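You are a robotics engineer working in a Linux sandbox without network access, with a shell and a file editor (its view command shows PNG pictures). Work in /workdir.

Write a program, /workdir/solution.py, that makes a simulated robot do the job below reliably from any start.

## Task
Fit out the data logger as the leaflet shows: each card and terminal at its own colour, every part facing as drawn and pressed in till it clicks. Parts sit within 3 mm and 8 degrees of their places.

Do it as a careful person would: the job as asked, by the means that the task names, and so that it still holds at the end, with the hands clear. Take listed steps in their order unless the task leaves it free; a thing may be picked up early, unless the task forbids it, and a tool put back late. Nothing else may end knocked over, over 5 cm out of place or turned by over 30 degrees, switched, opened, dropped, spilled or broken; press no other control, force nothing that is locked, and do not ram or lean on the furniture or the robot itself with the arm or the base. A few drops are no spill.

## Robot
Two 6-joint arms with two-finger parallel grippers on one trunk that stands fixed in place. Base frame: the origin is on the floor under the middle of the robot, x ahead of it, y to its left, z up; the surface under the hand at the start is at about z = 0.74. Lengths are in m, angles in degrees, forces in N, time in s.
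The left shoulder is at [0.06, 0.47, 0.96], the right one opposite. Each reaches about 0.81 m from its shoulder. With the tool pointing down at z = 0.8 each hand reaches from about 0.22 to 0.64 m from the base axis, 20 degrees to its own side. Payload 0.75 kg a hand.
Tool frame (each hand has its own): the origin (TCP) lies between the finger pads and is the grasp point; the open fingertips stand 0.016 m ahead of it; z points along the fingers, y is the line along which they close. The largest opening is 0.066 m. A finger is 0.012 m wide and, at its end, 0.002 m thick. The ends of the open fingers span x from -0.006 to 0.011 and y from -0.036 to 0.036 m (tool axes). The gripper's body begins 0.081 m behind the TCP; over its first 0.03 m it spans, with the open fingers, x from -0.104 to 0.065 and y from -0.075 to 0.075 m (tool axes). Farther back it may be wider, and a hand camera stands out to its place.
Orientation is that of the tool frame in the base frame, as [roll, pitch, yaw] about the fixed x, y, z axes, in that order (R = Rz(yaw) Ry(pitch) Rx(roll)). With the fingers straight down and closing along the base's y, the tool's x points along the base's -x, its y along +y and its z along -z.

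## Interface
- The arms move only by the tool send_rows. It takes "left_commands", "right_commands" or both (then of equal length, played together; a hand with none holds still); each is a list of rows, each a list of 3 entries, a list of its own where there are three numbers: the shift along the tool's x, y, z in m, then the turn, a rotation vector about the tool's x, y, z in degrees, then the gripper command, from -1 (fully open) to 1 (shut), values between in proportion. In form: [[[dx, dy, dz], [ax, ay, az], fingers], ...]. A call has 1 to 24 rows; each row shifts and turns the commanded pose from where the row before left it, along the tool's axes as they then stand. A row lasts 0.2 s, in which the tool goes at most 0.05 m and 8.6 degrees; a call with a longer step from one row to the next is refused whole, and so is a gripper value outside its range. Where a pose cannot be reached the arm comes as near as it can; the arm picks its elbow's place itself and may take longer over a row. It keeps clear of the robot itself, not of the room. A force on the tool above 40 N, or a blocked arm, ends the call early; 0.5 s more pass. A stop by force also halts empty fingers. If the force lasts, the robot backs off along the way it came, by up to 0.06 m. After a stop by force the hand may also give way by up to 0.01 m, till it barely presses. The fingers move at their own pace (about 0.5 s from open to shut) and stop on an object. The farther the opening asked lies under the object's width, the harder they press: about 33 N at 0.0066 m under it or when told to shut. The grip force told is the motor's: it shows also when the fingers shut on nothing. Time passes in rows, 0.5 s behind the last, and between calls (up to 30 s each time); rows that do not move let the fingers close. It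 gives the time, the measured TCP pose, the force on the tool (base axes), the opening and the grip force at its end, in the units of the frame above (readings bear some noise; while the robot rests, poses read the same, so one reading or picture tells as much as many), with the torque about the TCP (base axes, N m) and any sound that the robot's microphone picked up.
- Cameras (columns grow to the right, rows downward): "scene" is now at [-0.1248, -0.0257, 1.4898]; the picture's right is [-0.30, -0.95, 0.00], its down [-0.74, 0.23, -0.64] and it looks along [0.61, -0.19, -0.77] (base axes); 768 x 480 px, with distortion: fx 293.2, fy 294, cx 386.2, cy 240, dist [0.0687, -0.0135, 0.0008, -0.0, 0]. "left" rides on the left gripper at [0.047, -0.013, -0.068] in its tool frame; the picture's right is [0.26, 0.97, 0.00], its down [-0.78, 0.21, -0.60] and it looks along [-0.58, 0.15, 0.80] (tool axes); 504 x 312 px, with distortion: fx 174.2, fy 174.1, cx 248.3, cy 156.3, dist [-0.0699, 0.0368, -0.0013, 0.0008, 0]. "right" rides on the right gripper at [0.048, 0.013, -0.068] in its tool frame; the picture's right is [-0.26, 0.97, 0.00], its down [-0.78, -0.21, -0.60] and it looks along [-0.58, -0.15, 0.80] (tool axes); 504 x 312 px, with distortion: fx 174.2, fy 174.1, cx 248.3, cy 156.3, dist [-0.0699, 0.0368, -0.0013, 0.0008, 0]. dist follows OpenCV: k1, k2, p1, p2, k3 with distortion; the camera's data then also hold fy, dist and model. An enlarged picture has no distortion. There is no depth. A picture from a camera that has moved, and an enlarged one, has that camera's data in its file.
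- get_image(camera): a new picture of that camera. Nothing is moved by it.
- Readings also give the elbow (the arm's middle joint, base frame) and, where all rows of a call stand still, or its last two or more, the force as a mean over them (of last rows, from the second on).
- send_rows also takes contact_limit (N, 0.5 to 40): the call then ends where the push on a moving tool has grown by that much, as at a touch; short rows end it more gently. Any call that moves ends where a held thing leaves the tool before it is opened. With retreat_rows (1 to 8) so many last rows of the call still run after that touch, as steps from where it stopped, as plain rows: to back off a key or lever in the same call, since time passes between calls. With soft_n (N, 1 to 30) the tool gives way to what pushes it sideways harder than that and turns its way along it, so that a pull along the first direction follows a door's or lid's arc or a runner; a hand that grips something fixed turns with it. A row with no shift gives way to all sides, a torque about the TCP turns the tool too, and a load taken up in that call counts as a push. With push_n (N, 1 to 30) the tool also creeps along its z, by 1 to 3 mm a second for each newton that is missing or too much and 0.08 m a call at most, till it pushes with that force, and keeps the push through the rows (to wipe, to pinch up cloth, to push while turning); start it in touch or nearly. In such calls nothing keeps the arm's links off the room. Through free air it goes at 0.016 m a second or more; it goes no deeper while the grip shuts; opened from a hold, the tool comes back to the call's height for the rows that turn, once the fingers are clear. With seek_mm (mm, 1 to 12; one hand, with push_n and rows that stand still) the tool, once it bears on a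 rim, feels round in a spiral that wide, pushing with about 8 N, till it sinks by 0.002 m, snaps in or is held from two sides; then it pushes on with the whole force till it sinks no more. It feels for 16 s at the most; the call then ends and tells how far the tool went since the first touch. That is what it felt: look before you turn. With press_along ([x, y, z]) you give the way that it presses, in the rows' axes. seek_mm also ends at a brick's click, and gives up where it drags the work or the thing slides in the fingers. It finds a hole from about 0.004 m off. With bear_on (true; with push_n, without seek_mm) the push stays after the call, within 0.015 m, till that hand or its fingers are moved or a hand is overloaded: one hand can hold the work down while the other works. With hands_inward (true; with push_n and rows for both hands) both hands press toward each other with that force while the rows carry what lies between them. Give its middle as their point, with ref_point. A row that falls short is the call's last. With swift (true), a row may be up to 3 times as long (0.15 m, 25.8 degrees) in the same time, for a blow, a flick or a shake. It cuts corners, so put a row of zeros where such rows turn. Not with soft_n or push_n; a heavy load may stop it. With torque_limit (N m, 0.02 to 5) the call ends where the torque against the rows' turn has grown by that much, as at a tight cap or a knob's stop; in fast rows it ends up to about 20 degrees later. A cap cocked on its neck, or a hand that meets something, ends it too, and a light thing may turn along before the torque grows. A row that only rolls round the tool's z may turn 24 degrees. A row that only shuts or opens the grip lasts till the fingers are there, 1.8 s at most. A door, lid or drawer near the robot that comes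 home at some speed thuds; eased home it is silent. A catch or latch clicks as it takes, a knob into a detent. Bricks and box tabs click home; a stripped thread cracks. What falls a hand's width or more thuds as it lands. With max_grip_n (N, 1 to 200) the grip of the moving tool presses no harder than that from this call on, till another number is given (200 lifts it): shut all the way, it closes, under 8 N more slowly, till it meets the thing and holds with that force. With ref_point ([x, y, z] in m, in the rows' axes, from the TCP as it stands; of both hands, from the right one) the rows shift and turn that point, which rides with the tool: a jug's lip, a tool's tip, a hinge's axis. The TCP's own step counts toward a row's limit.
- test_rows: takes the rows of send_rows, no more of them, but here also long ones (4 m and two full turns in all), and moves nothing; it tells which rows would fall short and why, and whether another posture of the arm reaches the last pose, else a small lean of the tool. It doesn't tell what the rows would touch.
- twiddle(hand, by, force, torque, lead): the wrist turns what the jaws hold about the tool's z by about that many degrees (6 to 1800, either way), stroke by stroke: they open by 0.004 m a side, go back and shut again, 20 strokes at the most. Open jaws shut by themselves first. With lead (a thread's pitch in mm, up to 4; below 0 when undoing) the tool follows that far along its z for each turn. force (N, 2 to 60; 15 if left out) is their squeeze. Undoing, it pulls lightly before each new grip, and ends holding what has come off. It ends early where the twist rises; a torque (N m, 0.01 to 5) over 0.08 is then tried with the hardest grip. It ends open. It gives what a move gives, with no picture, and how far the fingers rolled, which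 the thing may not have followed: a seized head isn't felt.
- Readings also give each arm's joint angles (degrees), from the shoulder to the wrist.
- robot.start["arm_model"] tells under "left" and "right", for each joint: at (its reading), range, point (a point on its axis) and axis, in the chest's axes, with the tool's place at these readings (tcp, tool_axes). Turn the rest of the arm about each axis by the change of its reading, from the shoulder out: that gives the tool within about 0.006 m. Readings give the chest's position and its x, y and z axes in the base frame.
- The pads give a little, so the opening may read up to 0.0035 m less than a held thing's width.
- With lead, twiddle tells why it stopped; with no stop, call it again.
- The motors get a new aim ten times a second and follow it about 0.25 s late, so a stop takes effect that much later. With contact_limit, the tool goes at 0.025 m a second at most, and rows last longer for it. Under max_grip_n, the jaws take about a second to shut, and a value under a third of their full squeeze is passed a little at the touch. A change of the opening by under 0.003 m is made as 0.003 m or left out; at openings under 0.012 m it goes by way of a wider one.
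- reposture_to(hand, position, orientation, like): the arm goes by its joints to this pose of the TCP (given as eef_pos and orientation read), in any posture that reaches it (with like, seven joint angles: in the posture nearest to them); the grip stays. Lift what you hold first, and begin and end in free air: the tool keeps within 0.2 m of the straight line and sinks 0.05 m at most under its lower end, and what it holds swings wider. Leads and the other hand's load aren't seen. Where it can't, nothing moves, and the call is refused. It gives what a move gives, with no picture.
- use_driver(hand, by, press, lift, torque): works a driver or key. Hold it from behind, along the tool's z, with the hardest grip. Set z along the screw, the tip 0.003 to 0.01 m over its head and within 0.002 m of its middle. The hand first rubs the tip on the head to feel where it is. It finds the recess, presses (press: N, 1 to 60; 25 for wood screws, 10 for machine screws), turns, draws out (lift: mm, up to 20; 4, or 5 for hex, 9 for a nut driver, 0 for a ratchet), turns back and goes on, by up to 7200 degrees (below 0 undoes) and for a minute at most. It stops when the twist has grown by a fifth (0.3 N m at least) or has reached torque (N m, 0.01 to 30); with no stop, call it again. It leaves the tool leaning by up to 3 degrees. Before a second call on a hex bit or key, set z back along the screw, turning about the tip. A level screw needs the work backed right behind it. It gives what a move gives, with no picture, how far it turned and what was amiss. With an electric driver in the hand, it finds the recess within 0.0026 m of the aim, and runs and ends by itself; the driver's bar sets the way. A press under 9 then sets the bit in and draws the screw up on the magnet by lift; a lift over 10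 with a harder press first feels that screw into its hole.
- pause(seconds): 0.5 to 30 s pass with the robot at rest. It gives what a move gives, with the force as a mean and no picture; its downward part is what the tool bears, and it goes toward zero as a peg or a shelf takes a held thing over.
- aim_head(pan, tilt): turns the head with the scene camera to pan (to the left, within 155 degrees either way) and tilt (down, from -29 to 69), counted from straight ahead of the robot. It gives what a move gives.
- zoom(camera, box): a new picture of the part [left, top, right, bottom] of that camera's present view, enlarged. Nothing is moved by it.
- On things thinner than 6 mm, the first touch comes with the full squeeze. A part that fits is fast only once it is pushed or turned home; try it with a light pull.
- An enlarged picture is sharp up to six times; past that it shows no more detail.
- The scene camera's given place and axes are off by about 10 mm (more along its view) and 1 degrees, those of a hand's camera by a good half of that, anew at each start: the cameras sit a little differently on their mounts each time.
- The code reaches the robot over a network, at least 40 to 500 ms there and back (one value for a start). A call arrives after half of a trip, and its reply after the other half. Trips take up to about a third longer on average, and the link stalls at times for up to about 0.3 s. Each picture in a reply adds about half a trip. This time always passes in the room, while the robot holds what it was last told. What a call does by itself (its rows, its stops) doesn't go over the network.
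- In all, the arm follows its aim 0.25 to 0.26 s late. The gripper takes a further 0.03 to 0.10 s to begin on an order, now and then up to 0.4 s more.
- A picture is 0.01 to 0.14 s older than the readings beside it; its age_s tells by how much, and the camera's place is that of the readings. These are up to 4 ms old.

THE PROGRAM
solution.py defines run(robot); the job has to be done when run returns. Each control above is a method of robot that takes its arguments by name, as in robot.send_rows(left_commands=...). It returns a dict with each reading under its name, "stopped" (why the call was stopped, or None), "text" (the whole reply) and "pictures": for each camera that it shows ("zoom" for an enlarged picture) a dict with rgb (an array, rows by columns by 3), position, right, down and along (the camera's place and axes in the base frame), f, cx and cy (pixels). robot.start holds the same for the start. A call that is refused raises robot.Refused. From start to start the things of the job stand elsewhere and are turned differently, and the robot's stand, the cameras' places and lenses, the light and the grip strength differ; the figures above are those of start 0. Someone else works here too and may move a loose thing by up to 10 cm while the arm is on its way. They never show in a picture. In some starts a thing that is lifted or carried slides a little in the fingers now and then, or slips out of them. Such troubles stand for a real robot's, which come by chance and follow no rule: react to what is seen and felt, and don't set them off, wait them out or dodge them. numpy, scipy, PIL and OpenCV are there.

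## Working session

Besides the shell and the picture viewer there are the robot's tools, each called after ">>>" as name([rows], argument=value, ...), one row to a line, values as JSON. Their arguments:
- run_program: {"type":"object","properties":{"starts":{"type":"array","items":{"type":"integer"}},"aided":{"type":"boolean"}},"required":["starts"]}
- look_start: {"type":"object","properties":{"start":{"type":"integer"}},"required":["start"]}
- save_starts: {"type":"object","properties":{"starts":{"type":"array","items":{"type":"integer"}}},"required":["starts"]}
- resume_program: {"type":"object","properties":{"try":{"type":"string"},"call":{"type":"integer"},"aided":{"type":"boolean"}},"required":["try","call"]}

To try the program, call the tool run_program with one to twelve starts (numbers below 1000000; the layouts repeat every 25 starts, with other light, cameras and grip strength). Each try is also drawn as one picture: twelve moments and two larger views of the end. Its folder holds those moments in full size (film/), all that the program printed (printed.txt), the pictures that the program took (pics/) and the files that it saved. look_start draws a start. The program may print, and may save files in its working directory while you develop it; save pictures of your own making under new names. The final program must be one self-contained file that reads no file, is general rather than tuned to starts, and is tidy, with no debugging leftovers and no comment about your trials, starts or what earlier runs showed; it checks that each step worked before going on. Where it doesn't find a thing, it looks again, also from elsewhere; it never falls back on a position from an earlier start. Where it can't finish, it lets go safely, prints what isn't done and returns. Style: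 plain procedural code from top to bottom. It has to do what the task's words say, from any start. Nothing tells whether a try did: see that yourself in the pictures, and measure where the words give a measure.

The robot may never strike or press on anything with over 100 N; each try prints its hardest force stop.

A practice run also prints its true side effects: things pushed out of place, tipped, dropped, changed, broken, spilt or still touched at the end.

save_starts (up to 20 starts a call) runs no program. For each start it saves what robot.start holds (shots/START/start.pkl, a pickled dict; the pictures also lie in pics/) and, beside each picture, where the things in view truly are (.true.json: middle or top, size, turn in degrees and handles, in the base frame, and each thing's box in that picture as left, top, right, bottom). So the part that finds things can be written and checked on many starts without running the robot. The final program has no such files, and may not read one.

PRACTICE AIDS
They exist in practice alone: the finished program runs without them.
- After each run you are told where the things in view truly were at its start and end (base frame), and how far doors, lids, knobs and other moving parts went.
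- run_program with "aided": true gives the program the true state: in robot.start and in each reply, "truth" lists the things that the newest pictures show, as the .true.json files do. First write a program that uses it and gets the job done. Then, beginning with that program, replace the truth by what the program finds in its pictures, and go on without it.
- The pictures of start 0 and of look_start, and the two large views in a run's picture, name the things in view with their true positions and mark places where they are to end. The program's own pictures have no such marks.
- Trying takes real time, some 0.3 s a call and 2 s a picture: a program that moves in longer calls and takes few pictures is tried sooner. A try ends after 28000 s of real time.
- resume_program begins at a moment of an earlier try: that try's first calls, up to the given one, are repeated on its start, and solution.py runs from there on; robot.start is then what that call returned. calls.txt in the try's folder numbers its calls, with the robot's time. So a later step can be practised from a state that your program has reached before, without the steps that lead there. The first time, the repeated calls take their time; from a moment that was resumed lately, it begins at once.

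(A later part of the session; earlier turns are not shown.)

```bash
cd /workdir/src; cat c_vision.py d_arms.py
```

```text
# ---------------------------------------------------------------- laying shapes on pictures

def camera_pose(picture):
    axes = np.c_[picture['right'], picture['down'], picture['along']]
    return pose(Rotation.from_matrix(axes).as_matrix(), np.array(picture['position']) * 1000)


def tone_of(rgb):
    return cv2.GaussianBlur(np.log(rgb.astype(np.float32) + 25), (0, 0), 0.8)


def tint_of(rgb):
    tone = np.log(cv2.GaussianBlur(rgb, (0, 0), 1).astype(np.float32) + 8)
    return tone[..., [0, 2]] - tone[..., 1:2]


def flow_of(tone, grain):
    """The edges at each pixel as a vector at twice their angle, of length near 1 where they are clear."""
    dx, dy = cv2.Sobel(tone, cv2.CV_32F, 1, 0) / 4, cv2.Sobel(tone, cv2.CV_32F, 0, 1) / 4
    xx, xy, yy = (dx * dx).sum(2), (dx * dy).sum(2), (dy * dy).sum(2)
    return (np.dstack([xx - yy, 2 * xy]) / (xx + yy + grain ** 2)[..., None]).astype(np.float32)


def make_view(camera, picture, T, cover=()):
    """An enlarged picture, taken from T with the shapes of cover in the way, made ready for finding edges."""
    rgb = np.ascontiguousarray(picture['rgb'])
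    tone = tone_of(rgb)
    grain = 2.0 * np.median(norm(tone[2:] - tone[:-2], axis=2)) + 0.01
    return dict(camera=camera, rgb=rgb, tone=tone, grain=grain, flow=flow_of(tone, 2 * grain), T=T, cover=list(cover),
                f=float(picture['f']), c=np.array([picture['cx'], picture['cy']], float))


def project(view, P):
    Q = apply(inv(view['T']), P)
    return Q[..., :2] / np.maximum(Q[..., 2:], 1e-3) * view['f'] + view['c']


def inside(view, uv, margin=4):
    height, width = view['rgb'].shape[:2]
    return (uv > margin).all(-1) & (uv < [width - 1 - margin, height - 1 - margin]).all(-1)


def sample(image, uv):
    flat = uv.astype(np.float32).reshape(-1, uv.shape[-2], 2)
    out = cv2.remap(image, flat, None, cv2.INTER_LINEAR, borderMode=cv2.BORDER_REPLICATE)
    return out.reshape(uv.shape[:-1] + image.shape[2:])


def hidden(P, eye, shapes):
    """Which of the points P lie behind or in one of the solids, seen from the eye."""
    out = np.zeros(len(P), bool)
    ray = P - eye
    length = norm(ray, axis=1)
    for s in shapes:
        if s['planes'] is None:
            continue
        low, high = s['corners'].min(0), s['corners'].max(0)
        middle = (low + high) / 2 - eye
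        along = np.clip(ray @ middle / length ** 2, 0, 1)
        near = np.flatnonzero(~out & (norm(along[:, None] * ray - middle, axis=1) < norm(high - low) / 2))
        if len(near):
            a = s['planes'][:, :3] @ eye + s['planes'][:, 3] + 0.01
            b = ray[near] @ s['planes'][:, :3].T
            t = -a / np.where(np.abs(b) < 1e-9, 1e-9, b)
            out[near] = np.where(b <= -1e-9, t, 0).max(1).clip(0) < np.where(b > -1e-9, t, 1).min(1).clip(None, 1)
    return out


def edge_points(shapes, T, view, gap=5.0):
    """Points about gap pixels apart on the edges that the view shows of the shapes at T; their pixels and normals."""
    edges = np.concatenate([s['edges'] for s in shapes])
    sharp = np.concatenate([s['sharp'] for s in shapes])
    eye = apply(inv(T), view['T'][:3, 3])
    facing = (unit(eye - edges[:, 0])[:, None] * edges[:, 2:]).sum(2)
    index = np.flatnonzero(np.where(sharp, facing.max(1) > 0.03, facing[:, 0] * facing[:, 1] < 0))
    a, b = edges[index, 0], edges[index, 1]
    steps = norm(np.cross(b - a, unit(a + b - 2 * eye)), axis=1) * view['f'] / norm((a + b) / 2 - eye, axis=1) / gap
    marks = np.arange(0.5, steps.sum())
    k = np.searchsorted(np.cumsum(steps), marks)
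    part = (np.cumsum(steps)[k] - marks) / steps[k]
    P, way = a[k] + (b - a)[k] * part[:, None], unit(b - a)[k]
    uv = project(view, apply(T, P))
    keep = np.flatnonzero(inside(view, uv))
    lifted = P[keep] + 0.3 * unit(eye - P[keep])
    keep = keep[~hidden(lifted, eye, shapes) & ~hidden(apply(T, lifted), view['T'][:3, 3], view['cover'])]
    tangent = unit(project(view, apply(T, P[keep] + 0.1 * way[keep])) - uv[keep])
    view['last'] = index[k][keep], part[keep]  #D
    return P[keep], uv[keep], tangent[:, ::-1] * [1, -1]


def find_edges(view, uv, normal, reach):
    """For each point the offsets along its normal of the steps in colour near it, and how clear they are."""
    offsets = np.arange(-reach - 2, reach + 2.1, 1.0)
    across = uv[:, None] + offsets[:, None] * normal[:, None]
    along = normal[:, None, ::-1] * [1, -1]
    profile = sum(sample(view['tone'], across + k * along) for k in (-2, -1, 0, 1, 2)) / 5
    slope = norm(profile[:, 2:] - profile[:, :-2], axis=2)
    a, b, c = slope[:, :-2], slope[:, 1:-1], slope[:, 2:]
    peak = (b >= a) & (b > c)
    place = offsets[2:-2] + np.where(peak, 0.5 * (c - a) / np.maximum(2 * b - a - c, 1e-6), 0)
    clear = peak * b ** 3 / (b ** 3 + view['grain'] ** 3)
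    return place, clear * (0.5 + 0.5 * b / (b + 4 * view['grain']))


def fit(shapes, T, views, spread, pivot, x, reaches=(6, 3)):
    """Refines the nudge x of T till the shapes' edges lie on those of the views.

    Gives the nudge, the share of the edges that were found, and the information matrix."""
    prior = inv(spread)
    score, H = 0.0, prior
    for reach in reaches:
        sets = [(view, *edge_points(shapes, nudged(T, x, pivot), view)) for view in views]
        sets = [(view, P, uv, normal, *find_edges(view, uv, normal, reach)) for view, P, uv, normal in sets
                if len(P) > 8]
        if not sets:
            return x, 0.0, prior
        for blur in np.geomspace(reach / 2, max(0.8, reach / 6), 6):
            H, g, hits = prior.copy(), -prior @ x, []
            for view, P, first, normal, place, clear in sets:
                X = apply(nudged(T, x, pivot), P)
                uv = project(view, X)
                gaps = place - ((uv - first) * normal).sum(1)[:, None]
                pulls = clear * np.exp(-0.5 * (gaps / blur) ** 2)
                total = pulls.sum(1)
                gap, weight = (pulls * gaps).sum(1) / (total + 1e-9), total / (total + 0.15) / (3 * blur ** 2)
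                depth = (X - view['T'][:3, 3]) @ view['T'][:3, 2]
                d = np.c_[normal * view['f'], -((uv - view['c']) * normal).sum(1)] @ view['T'][:3, :3].T
                J = np.c_[d, np.radians(np.cross(X - pivot - x[:3], d))] / depth[:, None]
                H += J.T @ (J * weight[:, None])
                g += J.T @ (gap * weight)
                hits.append(pulls.max(1))
            x = x + np.linalg.solve(H, g)
            score = np.concatenate(hits).mean()
    return x, score, H


def edge_hits(view, uv, normal):
    """How well the view shows an edge at each of these pixels."""
    place, clear = find_edges(view, uv, normal, 2)
    return (clear * np.exp(-0.5 * place ** 2)).max(1)


def evidence(shapes, T, view):
    """How many more of the shapes' edge points the view shows than it lacks, roughly."""
    _, uv, normal = edge_points(shapes, T, view, 2.0)
    return (edge_hits(view, uv, normal) - 0.3).sum() if len(uv) > 7 else 0.0


def agreement(shapes, T, view):
    """How well a close view shows the shapes at T, by those edges that it would not show without them.

    The edges of their main direction count for no more than the rest."""
    _, uv, normal = edge_points(shapes, T, view, 2.0)
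    shown = len(uv) / (len(edge_points(shapes, T, dict(view, cover=[]), 2.0)[0]) + 1)
    fresh = view['known'].query(np.c_[uv, 2 * doubled(normal)])[0] > 2.2
    if fresh.sum() < 25:
        return 0.0
    hits, ways = edge_hits(view, uv[fresh], normal[fresh]), doubled(normal[fresh])
    alike = ways @ ways.T > 0.7
    main = alike[alike.sum(1).argmax()]
    return np.sqrt(hits[main].sum() * hits[~main].sum() / (main.sum() + 2) / ((~main).sum() + 2)) * min(0.4 + shown, 1)


def doubled(normal):
    """Directions in the form of a view's flow, in which opposite ones are the same."""
    return np.c_[normal[:, 0] ** 2 - normal[:, 1] ** 2, 2 * normal[:, 0] * normal[:, 1]].astype(np.float32)


def locate(shapes, T, views, spread, pivot, count=4000):
    """Searches the poses near T, within the covariance spread about the pivot, for the one that the views show."""
    sets = []
    for view in views:
        P, uv, normal = edge_points(shapes, T, view, 3.0)
        chosen = RANDOM.permutation(len(P))[:160]
        if len(P) > 8:
            sets.append((view, P[chosen], doubled(normal[chosen])))
    if not sets:
        return dict(T=T, x=np.zeros(6), score=0.0, merit=0.0, H=inv(spread))
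    root = np.linalg.cholesky(spread)
    view, P, _ = sets[0]
    trial = project(view, apply(nudged(T, RANDOM.normal(size=(50, 6)) @ root.T, pivot), P))
    scatter = np.median(norm(trial - np.median(trial, 0), axis=2))
    best = np.zeros((1, 6))
    for size, keep in ((1.3, 60), (0.4, 30), (0.15, count)):
        Z = best[RANDOM.integers(len(best), size=count)] + size * RANDOM.normal(size=(count, 6))
        poses, blur = nudged(T, Z @ root.T, pivot), float(np.clip(size * scatter / 6, 1.2, 8))
        merit = sum((sample(cv2.GaussianBlur(view['flow'], (0, 0), blur), project(view, apply(poses, P))) * way)
                    .sum(2).mean(1) for view, P, way in sets)
        best = Z[np.argsort(-merit * np.exp(-0.004 * (Z ** 2).sum(1)))[:keep]]
    pixels = project(sets[0][0], apply(nudged(T, best[:400] @ root.T, pivot), sets[0][1]))
    fresh, results = np.ones(len(pixels), bool), [fit(shapes, T, views, spread, pivot, np.zeros(6))]
    while fresh.any() and len(results) < 4:
        k = fresh.argmax()
        fresh &= norm(pixels - pixels[k], axis=2).mean(1) > 3
        results.append(fit(shapes, T, views, spread, pivot, root @ best[k]))
    merit, x, score, H = max(((r[1] - 0.002 * r[0] @ inv(spread) @ r[0], *r) for r in results), key=first_of)
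    return dict(T=nudged(T, x, pivot), x=x, score=score, merit=merit, H=H)


# ---------------------------------------------------------------- the arms

SIDE = {'left': 1, 'right': -1}
LOW = np.array([-175, -104, 12, -175, 0, -175])
HIGH = np.array([175, 70, 178, 175, 126, 175])
SAG = np.array([0, -1.1, -0.45, 0, 0, 0])  # how far the command must lead each joint against its weight
STICTION = np.array([0.04, 0.6, 0.2, 0.0, 0.05, 0.0])  # and how much farther to set it going
STIFFNESS = np.array([5.5, 5.1, 4.8, 1.1, 2.3, 0.7])  # N m a degree
ARMS = {hand: dict(grip=-1.0, slack=np.zeros(6), adrift=True, held=None, error=np.zeros(9),
                   doubt=np.diag(np.square([1.5, 1.5, 2, 2.5, 2.5, 2.5, 10, 10, 5]))) for hand in SIDE}


def frames(hand, q):
    """The frames of the six joints and of the tool, for one set of joint angles or many."""
    q, s = np.asarray(q, float), SIDE[hand]
    waist = shift(60, 470 * s, 960) @ spin(2, -s * q[..., 0])
    shoulder = waist @ spin(1, q[..., 1])
    elbow = shoulder @ shift(60, 0, 300) @ spin(1, q[..., 2])
    forearm = elbow @ shift(z=300) @ spin(2, -s * q[..., 3])
    wrist = forearm @ spin(1, q[..., 4])
    roll = wrist @ spin(2, -s * q[..., 5])
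    return waist, shoulder, elbow, forearm, wrist, roll, roll @ shift(z=199.7)


def jacobian(hand, point=(0, 0, 0)):
    """The shift of a point of the tool, and the tool's turn, for each degree of each joint."""
    F, s = frames(hand, ARMS[hand]['q'] + ARMS[hand]['error'][:6]), SIDE[hand]
    axes = np.array([-s * F[k][:3, 2] if k in (0, 3, 5) else F[k][:3, 1] for k in range(6)])
    levers = np.array([apply(F[6], point) - F[k][:3, 3] for k in range(6)])
    return np.r_[np.radians(np.cross(axes, levers)).T, axes.T]


def solve_joints(hand, T):
    """The joint angles that put an ideal arm's tool at T; where that is too far, the arm is stretched."""
    s = SIDE[hand]
    d = T[..., :3, 3] - 199.7 * T[..., :3, 2] - [60, 470 * s, 960]
    upper, offset = np.hypot(60, 300), np.arctan2(60, 300)
    cosine = ((d ** 2).sum(-1) - upper ** 2 - 300 ** 2) / (600 * upper)
    bend = np.arccos(cosine.clip(-1, 1))
    lift = np.arctan2(np.hypot(d[..., 0], d[..., 1]), d[..., 2])
    lift = lift - np.arctan2(300 * np.sin(bend), upper + 300 * np.cos(bend))
    heading = np.arctan2(d[..., 1], d[..., 0])
    R = spin(1, -np.degrees(lift + bend)) @ spin(2, -np.degrees(heading)) @ T
    return np.degrees(np.stack([-s * heading, lift - offset, bend + offset, -s * np.arctan2(R[..., 1, 2], R[..., 0, 2]),
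                                np.arccos(R[..., 2, 2].clip(-1, 1)), -s * np.arctan2(R[..., 2, 1], -R[..., 2, 0])], -1))


def tool_at(hand, q):
    """Where the tool truly is when the joints read q, by what the hand's camera has shown of the arm's errors."""
    error = ARMS[hand]['error']
    return shift(*error[6:]) @ frames(hand, q + error[:6])[6]


def joints_for(hand, T):
    """What the joints read when the tool truly is at T."""
    error = ARMS[hand]['error']
    q = solve_joints(hand, shift(*-error[6:]) @ T) - error[:6]
    return (q + 180) % 360 - 180


def tool_now(hand):
    return tool_at(hand, ARMS[hand]['q'])


def tool_doubt(hand):
    """How the tool's true pose hangs on the arm's errors, and how uncertain it therefore is."""
    J = np.c_[jacobian(hand), np.eye(6)[:, :3]]
    return J, J @ ARMS[hand]['doubt'] @ J.T + doubt([0.3, 0.3, 0.3, 0.1, 0.1, 0.1])


def leaning(heading, lean, flip=0):
    """The tool pointing down and leaning toward the heading; with a flip of 180 its camera is on the upper side."""
    return spin(2, heading) @ spin(1, 180 - np.asarray(lean, float)) @ spin(2, flip)


def note_reply(reply):
    """Takes in the readings. The farther an arm has gone, the less its known errors hold."""
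    drift = np.diag(np.square([0.02, 0.03, 0.04, 0.07, 0.06, 0.07, 0.1, 0.1, 0.1]))
    for hand, arm in ARMS.items():
        turn = Rotation.from_euler('xyz', reply[hand + '_orientation'], degrees=True).as_matrix()
        T = pose(turn, np.array(reply[hand + '_eef_pos']) * 1000)
        q = solve_joints(hand, T)
        way = min(np.abs(q - arm.get('q', q)).max(), 40.0)
        arm.update(read=T, q=q, width=reply[hand + '_gripper_width'] * 1000, force=np.array(reply[hand + '_force']))
        if np.trace(tool_doubt(hand)[1][:3, :3]) < 36:
            arm['doubt'] = arm['doubt'] + drift * way
    WORLD['clicks'] += 'snap' in str(reply.get('heard'))
    if reply.get('heard'): print('  heard', reply['heard'])  #D
    return reply


def jump(robot, hand, q):
    """Goes by the joints to q, which also makes the commanded pose known; or by rows. Tells whether it got there."""
    arm = ARMS[hand]
    slack = np.clip(8 * (q - arm['q']), -STICTION, STICTION)
    T = frames(hand, np.maximum(q + SAG + slack, LOW + 4))[6]
    angles = Rotation.from_matrix(T[:3, :3]).as_euler('xyz', degrees=True)
    try:
        reply = note_reply(robot.reposture_to(hand=hand, position=(T[:3, 3] / 1000).tolist(),
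                                              orientation=angles.tolist(), like=np.insert(q, 2, 0).tolist()))
    except robot.Refused:
        print('  refused', hand, arm['q'].round(), q.round(), sys.exc_info()[1])  #D
        arm['slack'] = slack
        return not arm['adrift'] and send(robot, hand, [q + SAG + slack], 25)
    arm.update(aim=T, slack=slack, adrift=bool(reply['stopped']) or np.abs(q - arm['q'])[:3].max() > 4)
    if arm['adrift']: print('  jump stop', hand, q.round(), (q - arm['q']).round(1), arm['force'], reply['stopped'])  #D
    return not arm['adrift']


def anchor(robot, hand):
    """After a stop, which leaves the commanded pose unknown, commands the arm to stay where it is."""
    arm = ARMS[hand]
    if arm['adrift'] and not jump(robot, hand, arm['q']):
        arm.update(aim=arm['read'], adrift=False)


def between(hand, a, b, pace):
    """Joint angles from a to b, a left out, so close that the tool goes less than pace and 7.5 degrees at a time."""
    T = frames(hand, np.linspace(a, b, 21))[6]
    D = inv(T[:-1]) @ T[1:]
    count = 20 * max(norm(D[:, :3, 3], axis=1).max() / pace, norm(turn_of(D), axis=1).max() / 7.5)
    return np.linspace(a, b, int(count) + 2)[1:]


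def send(robot, hand, commands, pace=6.0, hold=1):
    """Commands the joints through these angles, by rows in whole tenths of a mm. Tells whether the arm kept up."""
    arm, rows = ARMS[hand], []
    for q in commands:
        for T in frames(hand, between(hand, solve_joints(hand, arm['aim']), np.maximum(q, LOW + 4), pace))[6]:
            step = inv(arm['aim']) @ T
            step[:3, 3] = step[:3, 3].round(1)
            rows.append([(step[:3, 3] / 1000).tolist(), turn_of(step).tolist(), arm['grip']])
            arm['aim'] = arm['aim'] @ step
    rows += [[[0, 0, 0], [0, 0, 0], arm['grip']]] * hold
    for k in range(0, len(rows), 24):
        reply = note_reply(robot.send_rows(**{hand + '_commands': rows[k:k + 24]}))
        if reply['stopped']:
            break
    arm['adrift'] = bool(reply['stopped']) or np.abs(solve_joints(hand, arm['aim']) - arm['q'])[:3].max() > 6
    if arm['adrift']: print('  stop', hand, arm['force'], (solve_joints(hand, arm['aim']) - arm['q']).round(1), reply['stopped'])  #D
    return not arm['adrift']


def glide(robot, hand, height):
    """Takes the tool straight up through free air, as far as the arm can follow."""
    anchor(robot, hand)
    arm, commands = ARMS[hand], []
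    last = arm['q']
    for z in np.arange(5, height + 1, 5):
        q = joints_for(hand, shift(z=z) @ tool_now(hand))
        if np.abs(q - last).max() > 30 or (q < LOW).any() or (q > HIGH + 10).any():
            break
        arm['slack'] = np.clip(arm['slack'] + 8 * (q - last), -STICTION, STICTION)
        commands.append(q + SAG + arm['slack'])
        last = q
    start = tool_now(hand)  #D
    send(robot, hand, commands, 8)
    print('  glid', height, (apply(tool_now(hand), TIP) - apply(start, TIP)).round(1), turn_of(tool_now(hand) @ inv(start)).round(1), arm['q'][2].round())  #D


def steer(robot, hand, T, points):
    """One small step that takes the points, which ride with the tool, toward their places at T.

    Shoulder and elbow stick when they turn back, so the other joints stand in for them where they can."""
    anchor(robot, hand)
    arm, now, middle = ARMS[hand], tool_now(hand), np.mean(points, 0)
    x = np.r_[apply(T, middle) - apply(now, middle), turn_of(T @ inv(now))] * [0.6, 0.6, 1, 0.6, 0.6, 0.6]
    fineness = 1 / np.array([0.3, 0.3, 0.6] + [18 / max(norm(points - middle, axis=1).max(), 30)] * 3)
    A, b = jacobian(hand, middle) * fineness[:, None], x * fineness
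    command, options = solve_joints(hand, arm['aim']), []
    arm['slack'][1] = min(arm['slack'][1], (command - arm['q'] - SAG)[1] + 0.3)
    for free in ([1, 1, 1, 1, 1, 1], [1, 0, 1, 1, 1, 1], [1, 1, 0, 1, 1, 1], [1, 0, 0, 1, 1, 1]):
        step = np.linalg.solve((A * free).T @ (A * free) + 0.2 * np.eye(6), (A * free).T @ b)
        options.append((((A @ step - b) ** 2).sum() + 5 * (step[1] < 0) + 5 * (step[2] * arm['slack'][2] < 0), step))
    step = min(options, key=first_of)[1]
    step = step / max(np.abs(step).max() / 4, 1)
    before, arm['slack'] = arm['slack'], np.clip(arm['slack'] + 8 * step, -STICTION, STICTION)
    return send(robot, hand, [command + step + arm['slack'] - before])


def gap_to(hand, T, points):
    """How far the points that ride with the tool are off their plumb lines at T at worst, and how high the lowest is."""
    gaps = apply(tool_now(hand), points) - apply(T, points)
    return norm(gaps[:, :2], axis=1).max(), gaps[:, 2].min()


def bearing(hand):
    """Whether something pushes the tool up with more than the joints' friction would feign."""
    return ARMS[hand]['force'][2] > 4.5


def sink(robot, hand, T, points, pace):
    """Lowers the points that ride with the tool to their places at T, or till it bears. Gives the height that is left."""
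    behind, allowed = 0.0, 0.7
    for _ in range(50):
        off, high = gap_to(hand, T, points)
        off = max(off, norm(turn_of(T @ inv(tool_now(hand)))) - 0.6)
        if high < -1.5 or max(off, high) < allowed or behind > (1.5 if bearing(hand) else 10):
            break
        step = np.clip(high - off, 0.3, pace) * (high > -0.5)
        if not steer(robot, hand, shift(z=high - step) @ T, points):
            break
        gone = high - gap_to(hand, T, points)[1]
        trace('sink', hand, T, points)  #D
        behind = 0.0 if gone > max(step / 2, 0.5) else behind + step - gone
        allowed += 0.07 * (high < 2)
    return gap_to(hand, T, points)[1]


def feel(robot, hand, T, points):
    """Lowers the points to their places at T. Where they bear on a rim, it leads them round in a widening spiral."""
    touches = 0
    for _ in range(25):
        high = gap_to(hand, T, points)[1]
        touches += bearing(hand)
        if high < 0.5 or touches > 12:
            break
        aside = circle(0, 0, 0, np.clip(touches / 4 - 0.5, 0, 2))[3 * touches % 16]
        if not steer(robot, hand, shift(*aside) @ shift(z=high - (0.2 if bearing(hand) else 1.8)) @ T, points):
            break
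        trace('feel', hand, T, points)  #D


def relax(robot, hand):
    """Takes the load off the joints, so that the tool stays where it is when it lets go."""
    anchor(robot, hand)
    arm = ARMS[hand]
    arm['slack'] = np.zeros(6)
    send(robot, hand, [arm['q'] + SAG])


def slide(robot, hand, way, limit, point, shake=0.0, slant=(0, 0)):
    """Moves the tool up or down its plumb line by way, or till something clicks or withstands a force of limit.

    A command beyond an obstacle would push the soft arm aside. So where the tool is held up, each joint is wound up
    for its share of a push at the point, along that line or by slant aside of it, while a smaller force circles round
    to shake the part free. Tells whether it went all the way."""
    anchor(robot, hand)
    arm, start, clicks, up = ARMS[hand], tool_now(hand), WORLD['clicks'], np.sign(way)
    arm['slack'] = np.clip(8 * (joints_for(hand, shift(z=3 * up) @ start) - arm['q']), -STICTION, STICTION)
    round_about = np.r_[circle(0, 0, 0, 1)[::2], [[1, 0, 0], [0, 0, 0]]]
    gone, moved_by, effort = 0.0, 2.0 * (up > 0), 0.0
    for _ in range(45):
        if gone > abs(way) - 1 or effort > limit or WORLD['clicks'] > clicks or norm(arm['force']) > 34:
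            break
        step = np.clip(moved_by + 1, 0.5, min(3, abs(way) - gone))
        forces = effort * unit(np.r_[slant, up])[None]
        if shake and moved_by < 1 and effort < 22:
            forces = forces + min(shake * effort, 4) * round_about
        q = joints_for(hand, shift(z=up * (gone + step)) @ start) + SAG + arm['slack']
        if not send(robot, hand, q + np.degrees(forces @ jacobian(hand, point)[:3]) / 1000 / STIFFNESS):
            break
        moved_by = up * (apply(tool_now(hand), point) - apply(start, point))[2] - gone
        if VERBOSE: print('    slide', round(effort, 1), (apply(tool_now(hand), point) - apply(start, point)).round(1), turn_of(tool_now(hand) @ inv(start)).round(1), arm['force'])  #D
        gone += moved_by
        effort = max(effort + min(3 - 1.3 * moved_by, 3.5), 0)
    print('  slid', round(up * gone, 1), 'of', round(way, 1), 'effort', round(effort, 1), arm['force'], (apply(tool_now(hand), point) - apply(start, point))[:2].round(1))  #D
    relax(robot, hand)
    return gone > abs(way) - 1


def set_fingers(robot, hand, opening):
    """Opens the fingers to that width, or shuts them with 0. Gives the width that they have come to."""
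    anchor(robot, hand)
    ARMS[hand]['grip'] = float(np.clip(1 - opening / 33, -1, 1))
    send(robot, hand, [], hold=4)
    return ARMS[hand]['width']


def finger_shapes(width):
    """The fingers, each a wedge on a thick root, so far as they hide things from their hand's camera."""
    wedge, root = ((-27, 19, 4, 28, -40), (-3.3, 8.3, -0.5, 2.6, 16.7)), ((-28, 34, 7, 26, -60), (-27, 26, 6, 26, -42))
    return [loft(*[ring(x0, x1, *sorted([s * (width / 2 + inner), s * (width / 2 + outer)]), z)
                   for x0, x1, inner, outer, z in piece]) for piece in (wedge, root) for s in (-1, 1)]


def finger_outline(width):
    """The fingers' edges as their own hand's camera sees them."""
    edge = np.array([[13.7, 15.5, -15], [7.5, 1.76, 16], [7.5, 0, 16], [-2.3, 0, 16], [-18.8, 4.5, -30]])
    return [line(((edge + [0, width / 2, 0]) * [1, s, 1])[::s], (1, 0, 0)) for s in (-1, 1)]
```

```bash
cd /workdir/src; cat e_see.py e_seek.py
```

```text
# ---------------------------------------------------------------- looking

LENSES = {}
GREYS = {}


def zoom(robot, camera, T, point, times):
    """An enlarged picture round the point, from the camera that is at T."""
    lens = LENSES[camera]
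    Q = apply(inv(T), point)
    xy = Q[:2] / max(Q[2], 1e-3)
    r2 = min(xy @ xy, 2.0)
    middle = xy * (1 + lens['dist'][0] * r2 + lens['dist'][1] * r2 ** 2) * lens['f'] + [lens['cx'], lens['cy']]
    size = np.array(lens['rgb'].shape[1::-1])
    half = size / times / 2
    middle = np.clip(middle, half, size - half)
    return robot.zoom(camera=camera, box=np.r_[middle - half, middle + half].round().astype(int).tolist())['pictures']['zoom']


def hand_view(robot, hand, point, times):
    """A view of the point from the hand's camera, placed where that camera is believed to be."""
    arm = ARMS[hand]
    picture = zoom(robot, hand, tool_now(hand) @ arm['mount'], point, times)
    EXTRA.append((hand, CALLS[0], arm['read'], camera_pose(picture), arm['told']))  #D
    return make_view(hand, picture, tool_now(hand) @ arm['mount'], moved(finger_shapes(arm['width']), tool_now(hand)))


def find_mount(robot, hand):
    """Finds where the hand's camera really sits, from the outline of the open fingers."""
    arm = ARMS[hand]
    arm['mount'] = arm['told']
    view = dict(hand_view(robot, hand, apply(tool_now(hand), (2, 0, 5)), 1.7), T=arm['told'], cover=[])
    outline = finger_outline(arm['width'])
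    P, _, normal = edge_points(outline, np.eye(4), view, 8)
    grey = view['tone'].mean(2)
    grey = cv2.GaussianBlur(np.minimum(grey, np.percentile(grey, 15) + 0.5), (0, 0), 2.5)
    shifts = np.mgrid[-20:21:2, -20:21:2, -20:21:2].reshape(3, -1).T
    uv = project(view, P + shifts[:, None])
    best = shifts[(sample(grey, uv - 5 * normal) - sample(grey, uv + 5 * normal)).mean(1).argmax()]
    x, score, _ = fit(outline, np.eye(4), [view], doubt([8, 8, 8, 0.4, 0.4, 0.4]), arm['told'][:3, 3],
                      np.r_[best, 0, 0, 0], (16, 8, 4))
    arm['mount'] = inv(nudged(np.eye(4), x, arm['told'][:3, 3])) @ arm['told']
    print('  mount', hand, x.round(1), round(score, 2))  #D
    return score > 0.5


def scene_view(robot, point, times):
    picture = zoom(robot, 'scene', WORLD['scene'] @ WORLD['head'], point, times)
    return make_view('scene', picture, WORLD['scene'] @ camera_pose(picture))


def note_grey(view):
    """Notes the tint in which the view's camera shows the grey jig."""
    P = apply(WORLD['chassis'], np.mgrid[-120:105:8, -290:290:8, 1:2].reshape(3, -1).T)
    uv = project(view, P[~hidden(P, view['T'][:3, 3], moved(standing_shapes(), WORLD['chassis']) + view['cover'])])
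    if inside(view, uv).sum() > 50:
        GREYS[view['camera']] = np.median(sample(tint_of(view['rgb']), uv[None, inside(view, uv)])[0], 0)


def find_chassis(robot):
    """Finds the chassis with the scene camera, and that camera's error from the chassis' standing level."""
    shapes = FIXTURE + [s for y in RACK for s in moved(PARTS[0]['shapes'], shift(y=y))]
    for pan, tilt in ((-3, 48), (-20, 45), (15, 45)):
        robot.aim_head(pan=pan, tilt=tilt)
        WORLD['head'] = camera_pose(robot.get_image(camera='scene')['pictures']['scene'])
        T = shift(540, 0, TABLE + JIG) @ shift(y=700 * np.tan(np.radians(pan)))
        view = scene_view(robot, T[:3, 3], 2.0)
        T = locate(shapes, T, [view], doubt([45, 70, 8, 1, 1, 6]), T[:3, 3], 25000)['T']
        views = [scene_view(robot, apply(T, (0, y, 20)), 4.5) for y in (-110, 140)]
        found = locate(shapes, T, views, doubt([5, 5, 5, 1, 1, 1]), T[:3, 3])
        print('  chassis', found['T'][:3, 3].round(1), turn_of(found['T']).round(1), round(found['score'], 2))  #D
        if found['score'] > 0.4:
            T, eye = found['T'], WORLD['head'][:3, 3]
            tilted = Rotation.align_vectors([[0, 0, 1]], [T[:3, 2]])[0].as_rotvec(degrees=True)
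            level = nudged(np.eye(4), np.r_[0, 0, 0, 0.7 * tilted], eye)
            middle = apply(level, T[:3, 3])
            WORLD['chassis'] = shift(middle[0], middle[1], TABLE + JIG) @ spin(2, turn_of(T)[2])
            WORLD['scene'] = WORLD['chassis'] @ inv(T)
            note_grey(dict(view, T=WORLD['scene'] @ view['T']))
            return True
    return False


def track_chassis(robot):
    """Looks whether the jig, which stands loose, has been pushed aside, and takes along what stands in it."""
    middle = WORLD['chassis'][:3, 3]
    view = dict(scene_view(robot, middle + [0, 20, 20], 4), cover=loose_shapes())
    found = locate(standing_shapes(), WORLD['chassis'], [view], doubt([4, 4, 0.1, 0.03, 0.03, 1]), middle, 3000)
    x = found['x'] * [1, 1, 0, 0, 0, 1]
    if found['score'] > 0.35 and norm(x * [1, 1, 0, 0, 0, 3]) > 1.5:
        print('  jig moved', x.round(1), round(found['score'], 2))  #D
        WORLD['chassis'] = nudged(WORLD['chassis'], x, middle)
        for part in PARTS:
            if part['lodged']:
                part['T'] = nudged(part['T'], x, middle)
        for arm in ARMS.values():
            arm['doubt'][6:, 6:] += np.outer(x[:3], x[:3])


def take_bearings(robot, hand, point, but=None):
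    """Corrects what is known of the arm's errors by where its camera sees the fixture round the point."""
    arm, view = ARMS[hand], hand_view(robot, hand, point, 1.6)
    cover = loose_shapes(but)
    if arm['held']:
        cover += moved(arm['held']['shapes'], tool_now(hand) @ arm['hold'])
    shapes, covered = standing_shapes(but), dict(view, cover=view['cover'] + cover)
    if len(edge_points(shapes, WORLD['chassis'], covered)[0]) < 250:
        return False
    known = arm['doubt']
    for pushed in (0, 8):
        arm['doubt'] = known + np.diag([0, 0, 0, 0, 0, 0, 1, 1, 0.1]) * pushed ** 2
        J, spread = tool_doubt(hand)
        found = locate(shapes, WORLD['chassis'], [covered], spread, tool_now(hand)[:3, 3],
                       20000 if np.trace(spread) > 120 else 3000)
        print('  bearings', hand, found['x'].round(1), round(found['score'], 2), 'prior', np.sqrt(np.diag(spread)).round(1))  #D
        if found['score'] > 0.35:
            break
    else:
        arm['doubt'] = known
        return False
    if (np.abs(apply(inv(WORLD['chassis']), point)[:2]) < [68, 100]).all():  # the chassis has play in its jig
        shapes = [s for s in shapes if (np.abs(s['corners'][:, :2]) < [69, 101]).all()]
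        x, _, H = fit(shapes, WORLD['chassis'], [covered], spread, tool_now(hand)[:3, 3], found['x'])
        if np.abs(x - found['x']).max() > 0.4: print('  chassis alone', (x - found['x']).round(1))  #D
        found.update(T=nudged(WORLD['chassis'], x, tool_now(hand)[:3, 3]), H=H)
    if hand not in GREYS:
        note_grey(dict(view, T=WORLD['chassis'] @ inv(found['T']) @ view['T']))
    true = WORLD['chassis'] @ inv(found['T']) @ tool_now(hand)
    gain = arm['doubt'] @ J.T @ inv(J @ arm['doubt'] @ J.T)
    for _ in range(3):
        now = tool_now(hand)
        arm['error'] = arm['error'] + gain @ np.r_[true[:3, 3] - now[:3, 3], turn_of(true @ inv(now))]
    arm['doubt'] = arm['doubt'] - gain @ (J @ arm['doubt'] @ J.T - inv(found['H']) * 4 - doubt([0.3] * 3 + [0.15] * 3)) @ gain.T
    return True


def part_view(robot, camera, part, T):
    """A close view of the part at T, with the other things that may be in the way."""
    if camera == 'scene':
        view = scene_view(robot, middle_of(part, T), 6)
    else:
        eye = tool_now(camera) @ ARMS[camera]['mount']
        rays = unit(apply(inv(eye) @ T, part['corners']))
        middle = unit(rays.min(0) + rays.max(0))
        times = np.clip(0.75 * middle[2] ** 2 / (norm(rays - middle, axis=1).max() + 0.05), 1.2, 4)
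        view = hand_view(robot, camera, apply(eye, 100 * middle), times)
    others = moved(standing_shapes(part), WORLD['chassis']) + loose_shapes(part)
    _, uv, normal = edge_points(others, np.eye(4), view, 1.5)
    return dict(view, cover=view['cover'] + others[1:], known=cKDTree(np.c_[uv, 2 * doubled(normal)]))


def see_held(robot, hand):
    """Finds how the part sits in the fingers, between which it may have slid and swung. Tells whether it was seen."""
    arm = ARMS[hand]
    part, view = arm['held'], part_view(robot, hand, arm['held'], tool_now(hand) @ arm['hold'])
    tool = tool_now(hand)
    found = dict(score=0.0)
    for play in (1, 3):
        spread = doubt([1.5 * play, 0.6, 1.5 * play, 1.5, 3 * play, 1.5], tool)
        trial = locate(part['shapes'], tool @ arm['hold'], [view], spread, apply(tool, TIP), 2500 * play)
        for _ in range(3):
            if norm(trial['x']) > 1.5:
                again = locate(part['shapes'], trial['T'], [view], doubt([1, 0.3, 1, 0.5, 2, 0.5], tool), apply(tool, TIP), 800)
                trial = again if again['score'] > trial['score'] - 0.01 else dict(trial, x=np.zeros(6))
        print('  held', np.r_[apply(inv(tool) @ trial['T'] @ inv(arm['hold']), TIP) - TIP, turn_of(inv(tool) @ trial['T'] @ inv(arm['hold']))].round(1), round(trial['score'], 2))  #D
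        found = trial if trial['score'] > found['score'] + 0.04 else found
        if found['score'] > 0.6:
            break
    if found['score'] > 0.4:
        arm['hold'] = inv(tool) @ found['T']
    return found['score'] > 0.4


# ---------------------------------------------------------------- finding loose parts

def likeness(view, part):
    """For each pixel of the view, how well it has the part's colour."""
    tint = np.array(TINTS[part['name']])
    off = norm(tint_of(view['rgb']) - GREYS[view['camera']] - tint, axis=2) / (0.08 + 0.14 * norm(tint))
    return np.exp(-0.5 * off ** 2).astype(np.float32)


def inner_pixels(part, T, view, outline):
    """Pixels on the part's coloured body that lie well off its edges."""
    corners = part['shapes'][0]['corners']
    uv = project(view, apply(T, RANDOM.uniform(corners.min(0) + 0.5, corners.max(0) - 0.5, (80, 3))))
    return uv[np.argsort(-norm(uv[:, None] - outline, axis=2).min(1))[:16]]


def explained(view, part):
    """Where a wide view shows the edges of known things, or something large that stands beside the jig."""
    chassis = WORLD['chassis']
    odd = (norm(tint_of(view['rgb']) - GREYS[view['camera']] - TINTS['table'], axis=2) > 0.2).astype(np.uint8)
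    jig = project(view, apply(chassis, FIXTURE[0]['corners'])).clip(-9999, 9999)
    cv2.fillConvexPoly(odd, cv2.convexHull(jig.astype(np.int32)), 0)
    mask = cv2.dilate(cv2.morphologyEx(cv2.medianBlur(odd, 9), cv2.MORPH_OPEN, np.ones((45, 45))), np.ones((5, 5)))
    shapes = moved(standing_shapes(part), chassis) + loose_shapes(part)
    columns, rows = edge_points(shapes, np.eye(4), dict(view, cover=[]), 2)[1].round().astype(int).T
    mask[rows, columns] = 1
    return cv2.dilate(mask, np.ones((5, 5)))


def value_at(view, image, points):
    """What the image, which matches the view, holds at each of the points; 0 outside it."""
    uv = project(view, points)
    seen = inside(view, uv, 10)
    columns, rows = (uv * seen[:, None]).astype(int).T
    return image[rows, columns] * seen


def tinted(view, part, points):
    """Which of the points the view shows near something of the part's colour."""
    return value_at(view, cv2.dilate(cv2.blur(likeness(view, part), (5, 5)), np.ones((21, 21))), points) > 0.4


def scan(part, view, lies):
    """Poses in which a wide view might show the part lying about in one of these ways, each with its merit."""
    flow = flow_of(tone_of(cv2.medianBlur(view['rgb'], 5)), 0.8 * view['grain'])
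    like = likeness(view, part) * (1 - norm(flow, axis=2))
    if norm(TINTS[part['name']]) < 0.2:
        flow *= 1 - explained(view, part)[..., None]
    flow = cv2.GaussianBlur(flow, (0, 0), 1.0)
    x, y = np.mgrid[-350:215:2, -400:400:2].reshape(2, -1)
    places = apply(WORLD['chassis'], np.c_[x, y, np.where((np.abs(x) < 68) & (np.abs(y) < 100), BOARD, -JIG / 2)])
    busy = value_at(view, cv2.blur(norm(flow, axis=2), (31, 31)), places + [0, 0, 8])
    places = places[tinted(view, part, places + [0, 0, 8]) & (busy > 0.08)]
    cells = places // [100 if view['camera'] == 'scene' else 40]
    gap = max(3, np.ptp(part['corners'], axis=0).max() / 18)
    found = []
    for cell in np.unique(cells, axis=0):
        here = places[(cells == cell).all(1)]
        moves = (project(view, here) - project(view, here.mean(0)))[:, None]
        for T in shift(*here.mean(0)) @ lies:
            _, uv, normal = edge_points(part['rough'], T, dict(view, cover=[]), gap)
            if len(uv) > 10:
                merit = (sample(flow, moves + uv) * doubled(normal)).sum(2).mean(1)
                merit *= sample(like, moves + inner_pixels(part, T, view, uv)).mean(1)
                found.append((merit.max(), shift(*here[merit.argmax()] - here.mean(0)) @ T))
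    return found


def middle_of(part, T=None):
    return apply(part['T'] if T is None else T, part['middle'])


def turned(part, T, turn):
    """The pose T turned about the part's middle, along the part's own axes."""
    return T @ shift(*part['middle']) @ turn @ shift(*-part['middle'])


def apart(A, B):
    """The angle between two poses."""
    return norm(turn_of(A @ inv(B)), axis=-1)


def rested(part, T, eye):
    """The pose T moved along the line of sight to where the part rests on what is under it."""
    ground = cv2.erode(np.minimum(height_maps(part, grow=(1,))[0], TABLE + JIG + BOARD), np.ones((3, 3)))
    points = apply(T, np.r_[part['corners'], (part['corners'] + part['middle']) / 2])
    steps = np.arange(25, -25, -0.5)[:, None] * unit(middle_of(part, T) - eye)
    gaps = np.sort(above(ground, points + steps[:, None]), axis=1)[:, :3].mean(1)
    return shift(*steps[np.argmax(gaps > 0)]) @ T if gaps.max() > 0 else T


def weigh_twins(part, T, view):
    """Adds what the view says of the part's look-alike poses at T to its votes, and gives the likeliest of them."""
    if len(part['twins']) == 1:
        return T
    poses = T @ part['twins']
    part['votes'] += [(P, evidence(part['holes'], P, view)) for P in poses]
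    tally = np.array([sum(value for voted, value in part['votes'] if apart(voted, P) < 35) for P in poses])
    first, second = np.argsort(-tally, kind='stable')[:2]
    part.update(margin=tally[first] - tally[second], rival=poses[second])
    print('    twins', tally.round(1))  #D
    return poses[first]


def confirm(part, T, view):
    """How sure it is, by its edges and its colour, that a close view shows the part near T; and its pose there."""
    turn, middle = min(7, 250 / np.ptp(part['corners'], axis=0).max()), middle_of(part, T)
    level = locate(part['rough'], T, [view], doubt([3, 3, 3, 0.7, 0.7, turn]), middle, 1500)['T']
    tilted = locate(part['rough'], level, [view], doubt([2, 2, 2, 8, 8, turn]), middle, 2500)['T']
    score, T = max((agreement(part['rough'], level, view), level),
                   (agreement(part['rough'], tilted, view) - 0.04, tilted), key=first_of)
    if score <= 0:
        return 0.0, T
    if len(part['twins']) > 1 and score > 0.3:
        twin = max(T @ part['twins'], key=lambda P: evidence(part['holes'], P, view))
        twin = locate(part['shapes'], twin, [view], doubt([1, 1, 1, 3, 3, 3]), middle, 500)['T']
        score, T = max((score, T), (agreement(part['shapes'], twin, view), twin), key=first_of)
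    outline = edge_points(part['rough'], T, dict(view, cover=[]), 3)[1]
    like = sample(likeness(view, part), inner_pixels(part, T, view, outline)[None]).mean()
    return score * min(0.3 + 2 * like, 1), T


def seat_of(part, T):
    """The home or card place in which the part at T stands, fully or part way, if any."""
    places = WORLD['chassis'] @ np.array(part['homes'] + list(CARD_PLACES) * (part['name'] in SLOTS))
    offsets = middle_of(part, T) - apply(places, part['middle'])
    near = (norm(offsets[:, :2], axis=1) < 7) & (offsets[:, 2] > -6) & (offsets[:, 2] < part['depth'] + 3)
    near &= apart(places, T) < 9
    return places[near.argmax()] if near.any() else None


def candidates(part, views, lies):
    """The few different poses that the wide views suggest most."""
    found = sorted((pair for view in views for pair in scan(part, view, lies)), key=first_of, reverse=True)
    chosen = []
    for merit, T in found[:400]:
        close = [U for U in chosen if norm(middle_of(part, T) - middle_of(part, U)) < 20]
        if len(chosen) < 14 and merit > 0.4 * found[0][0] and len(close) < 6 \
                and all(apart(T @ part['twins'], U).min() > 25 for U in close):
            chosen.append(T)
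    return chosen


def best_of(robot, camera, part, guesses):
    """Looks closely at each guess. Gives the best score, with its pose and its view."""
    views, results = [], [(0.0, None, None)]
    for T in guesses:
        middle = middle_of(part, T)
        view = next((view for point, view in views if norm(point - middle) < (60 if camera == 'scene' else 20)), None)
        if view is None:
            if max(results, key=first_of)[0] > 0.62:
                continue
            view = part_view(robot, camera, part, T)
            views.append((middle, view))
        results.append((*confirm(part, T, view), view))
    if len(results) > 1: print('  scores', part['name'], np.round([r[0] for r in results[1:]], 2))  #D
    return max(results, key=first_of)


def wide_views(robot):
    return [scene_view(robot, apply(WORLD['chassis'], (-65, y, 0)), 900 / LENSES['scene']['f']) for y in (-190, 170)]


def find(robot, part, views=None):
    """Finds the part: where it was last known, else in a card's place, else lying flat, else lying anyhow.

    It looks with the camera of the wide views, if such are given. Tells whether it found the part."""
    camera, size = views[0]['camera'] if views else 'scene', np.ptp(part['corners'], axis=0).max()
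    best = best_of(robot, camera, part, [] if part['T'] is None else [part['T']])
    for stage, enough in enumerate((0.52, 0.52, 0.56 * (norm(TINTS[part['name']]) > 0.2))):
        if best[0] >= enough or best[0] > 0.45 and seat_of(part, best[1]) is not None:
            break
        views = views or wide_views(robot)
        if stage == 0:
            places = WORLD['chassis'] @ CARD_PLACES[:8 * (part['name'] in SLOTS)]
            guesses = [T for view in views for T in places[tinted(view, part, apply(places, (-20, 0, 68)))]]
        elif stage == 1:
            period = 180 if len(part['twins']) > 1 or len(part['homes']) > 1 else 360
            turns = spin(2, np.arange(0, period, min(12, 400 / size)))
            guesses = candidates(part, views, np.concatenate([turns @ rest for rest in part['rests']]))
        else:
            lies = [spin(2, RANDOM.uniform(0, 360)) @ resting(part['shapes'], part['middle'], up)
                    for up in RANDOM.normal(size=(1000, 3))]
            guesses = candidates(part, views, np.array(lies))
        score, T, view = best_of(robot, camera, part, guesses)
        if score > 0.3 and stage > 0:
            score, T = max((score, T), confirm(part, turned(part, T, spin(2, 180)), view), key=first_of)
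        if score > best[0] + 0.03:
            best, part['votes'] = (score, T, view), []
    score, T, view = best
    if score < 0.4:
        part.update(T=None, lodged=False, votes=[])
        return False
    T = weigh_twins(part, T, view)
    part['lodged'] = seat_of(part, T) is not None
    part['T'] = T if part['lodged'] else rested(part, T, view['T'][:3, 3])
    print('  found', part['name'], round(score, 2), middle_of(part).round(1), turn_of(part['T']).round(), part['lodged'], round(part['margin'], 1))  #D
    return True


def see_loose(robot, hand, part):
    """Where the hand's camera shows the part, by that arm's reckoning; None if it isn't about where it was."""
    middle = middle_of(part)
    take_bearings(robot, hand, middle, part)
    view = part_view(robot, hand, part, part['T'])
    turn = min(4, 200 / np.ptp(part['corners'], axis=0).max())
    spread = doubt([2, 2, 2, 3, 3, turn]) + np.pad(tool_doubt(hand)[1][:3, :3], (0, 3))
    results = [locate(part['shapes'], part['T'], [view], spread, middle, 6000)]
    if len(part['twins']) > 1 and not part['lodged'] and (part['margin'] < 6 or results[0]['merit'] < 0.65):
        rolls = turned(part, part['T'], np.array([np.eye(4), spin(0, 90), spin(1, 90), spin(2, 90)]))
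        results += [locate(part['rough'], T, [view], spread, middle, 6000) for T in rolls]
    found = results[np.argmax([r['merit'] - 0.04 * (k > 1) for k, r in enumerate(results)])]
    print('  seen', found['x'].round(1), np.round([r['merit'] for r in results], 2), round(agreement(part['rough'], found['T'], view), 2))  #D
    if found['merit'] < 0.42:
        return None
    T = weigh_twins(part, found['T'], view)
    part['T'] = shift(*middle - middle_of(part, T)) @ T
    return T
```

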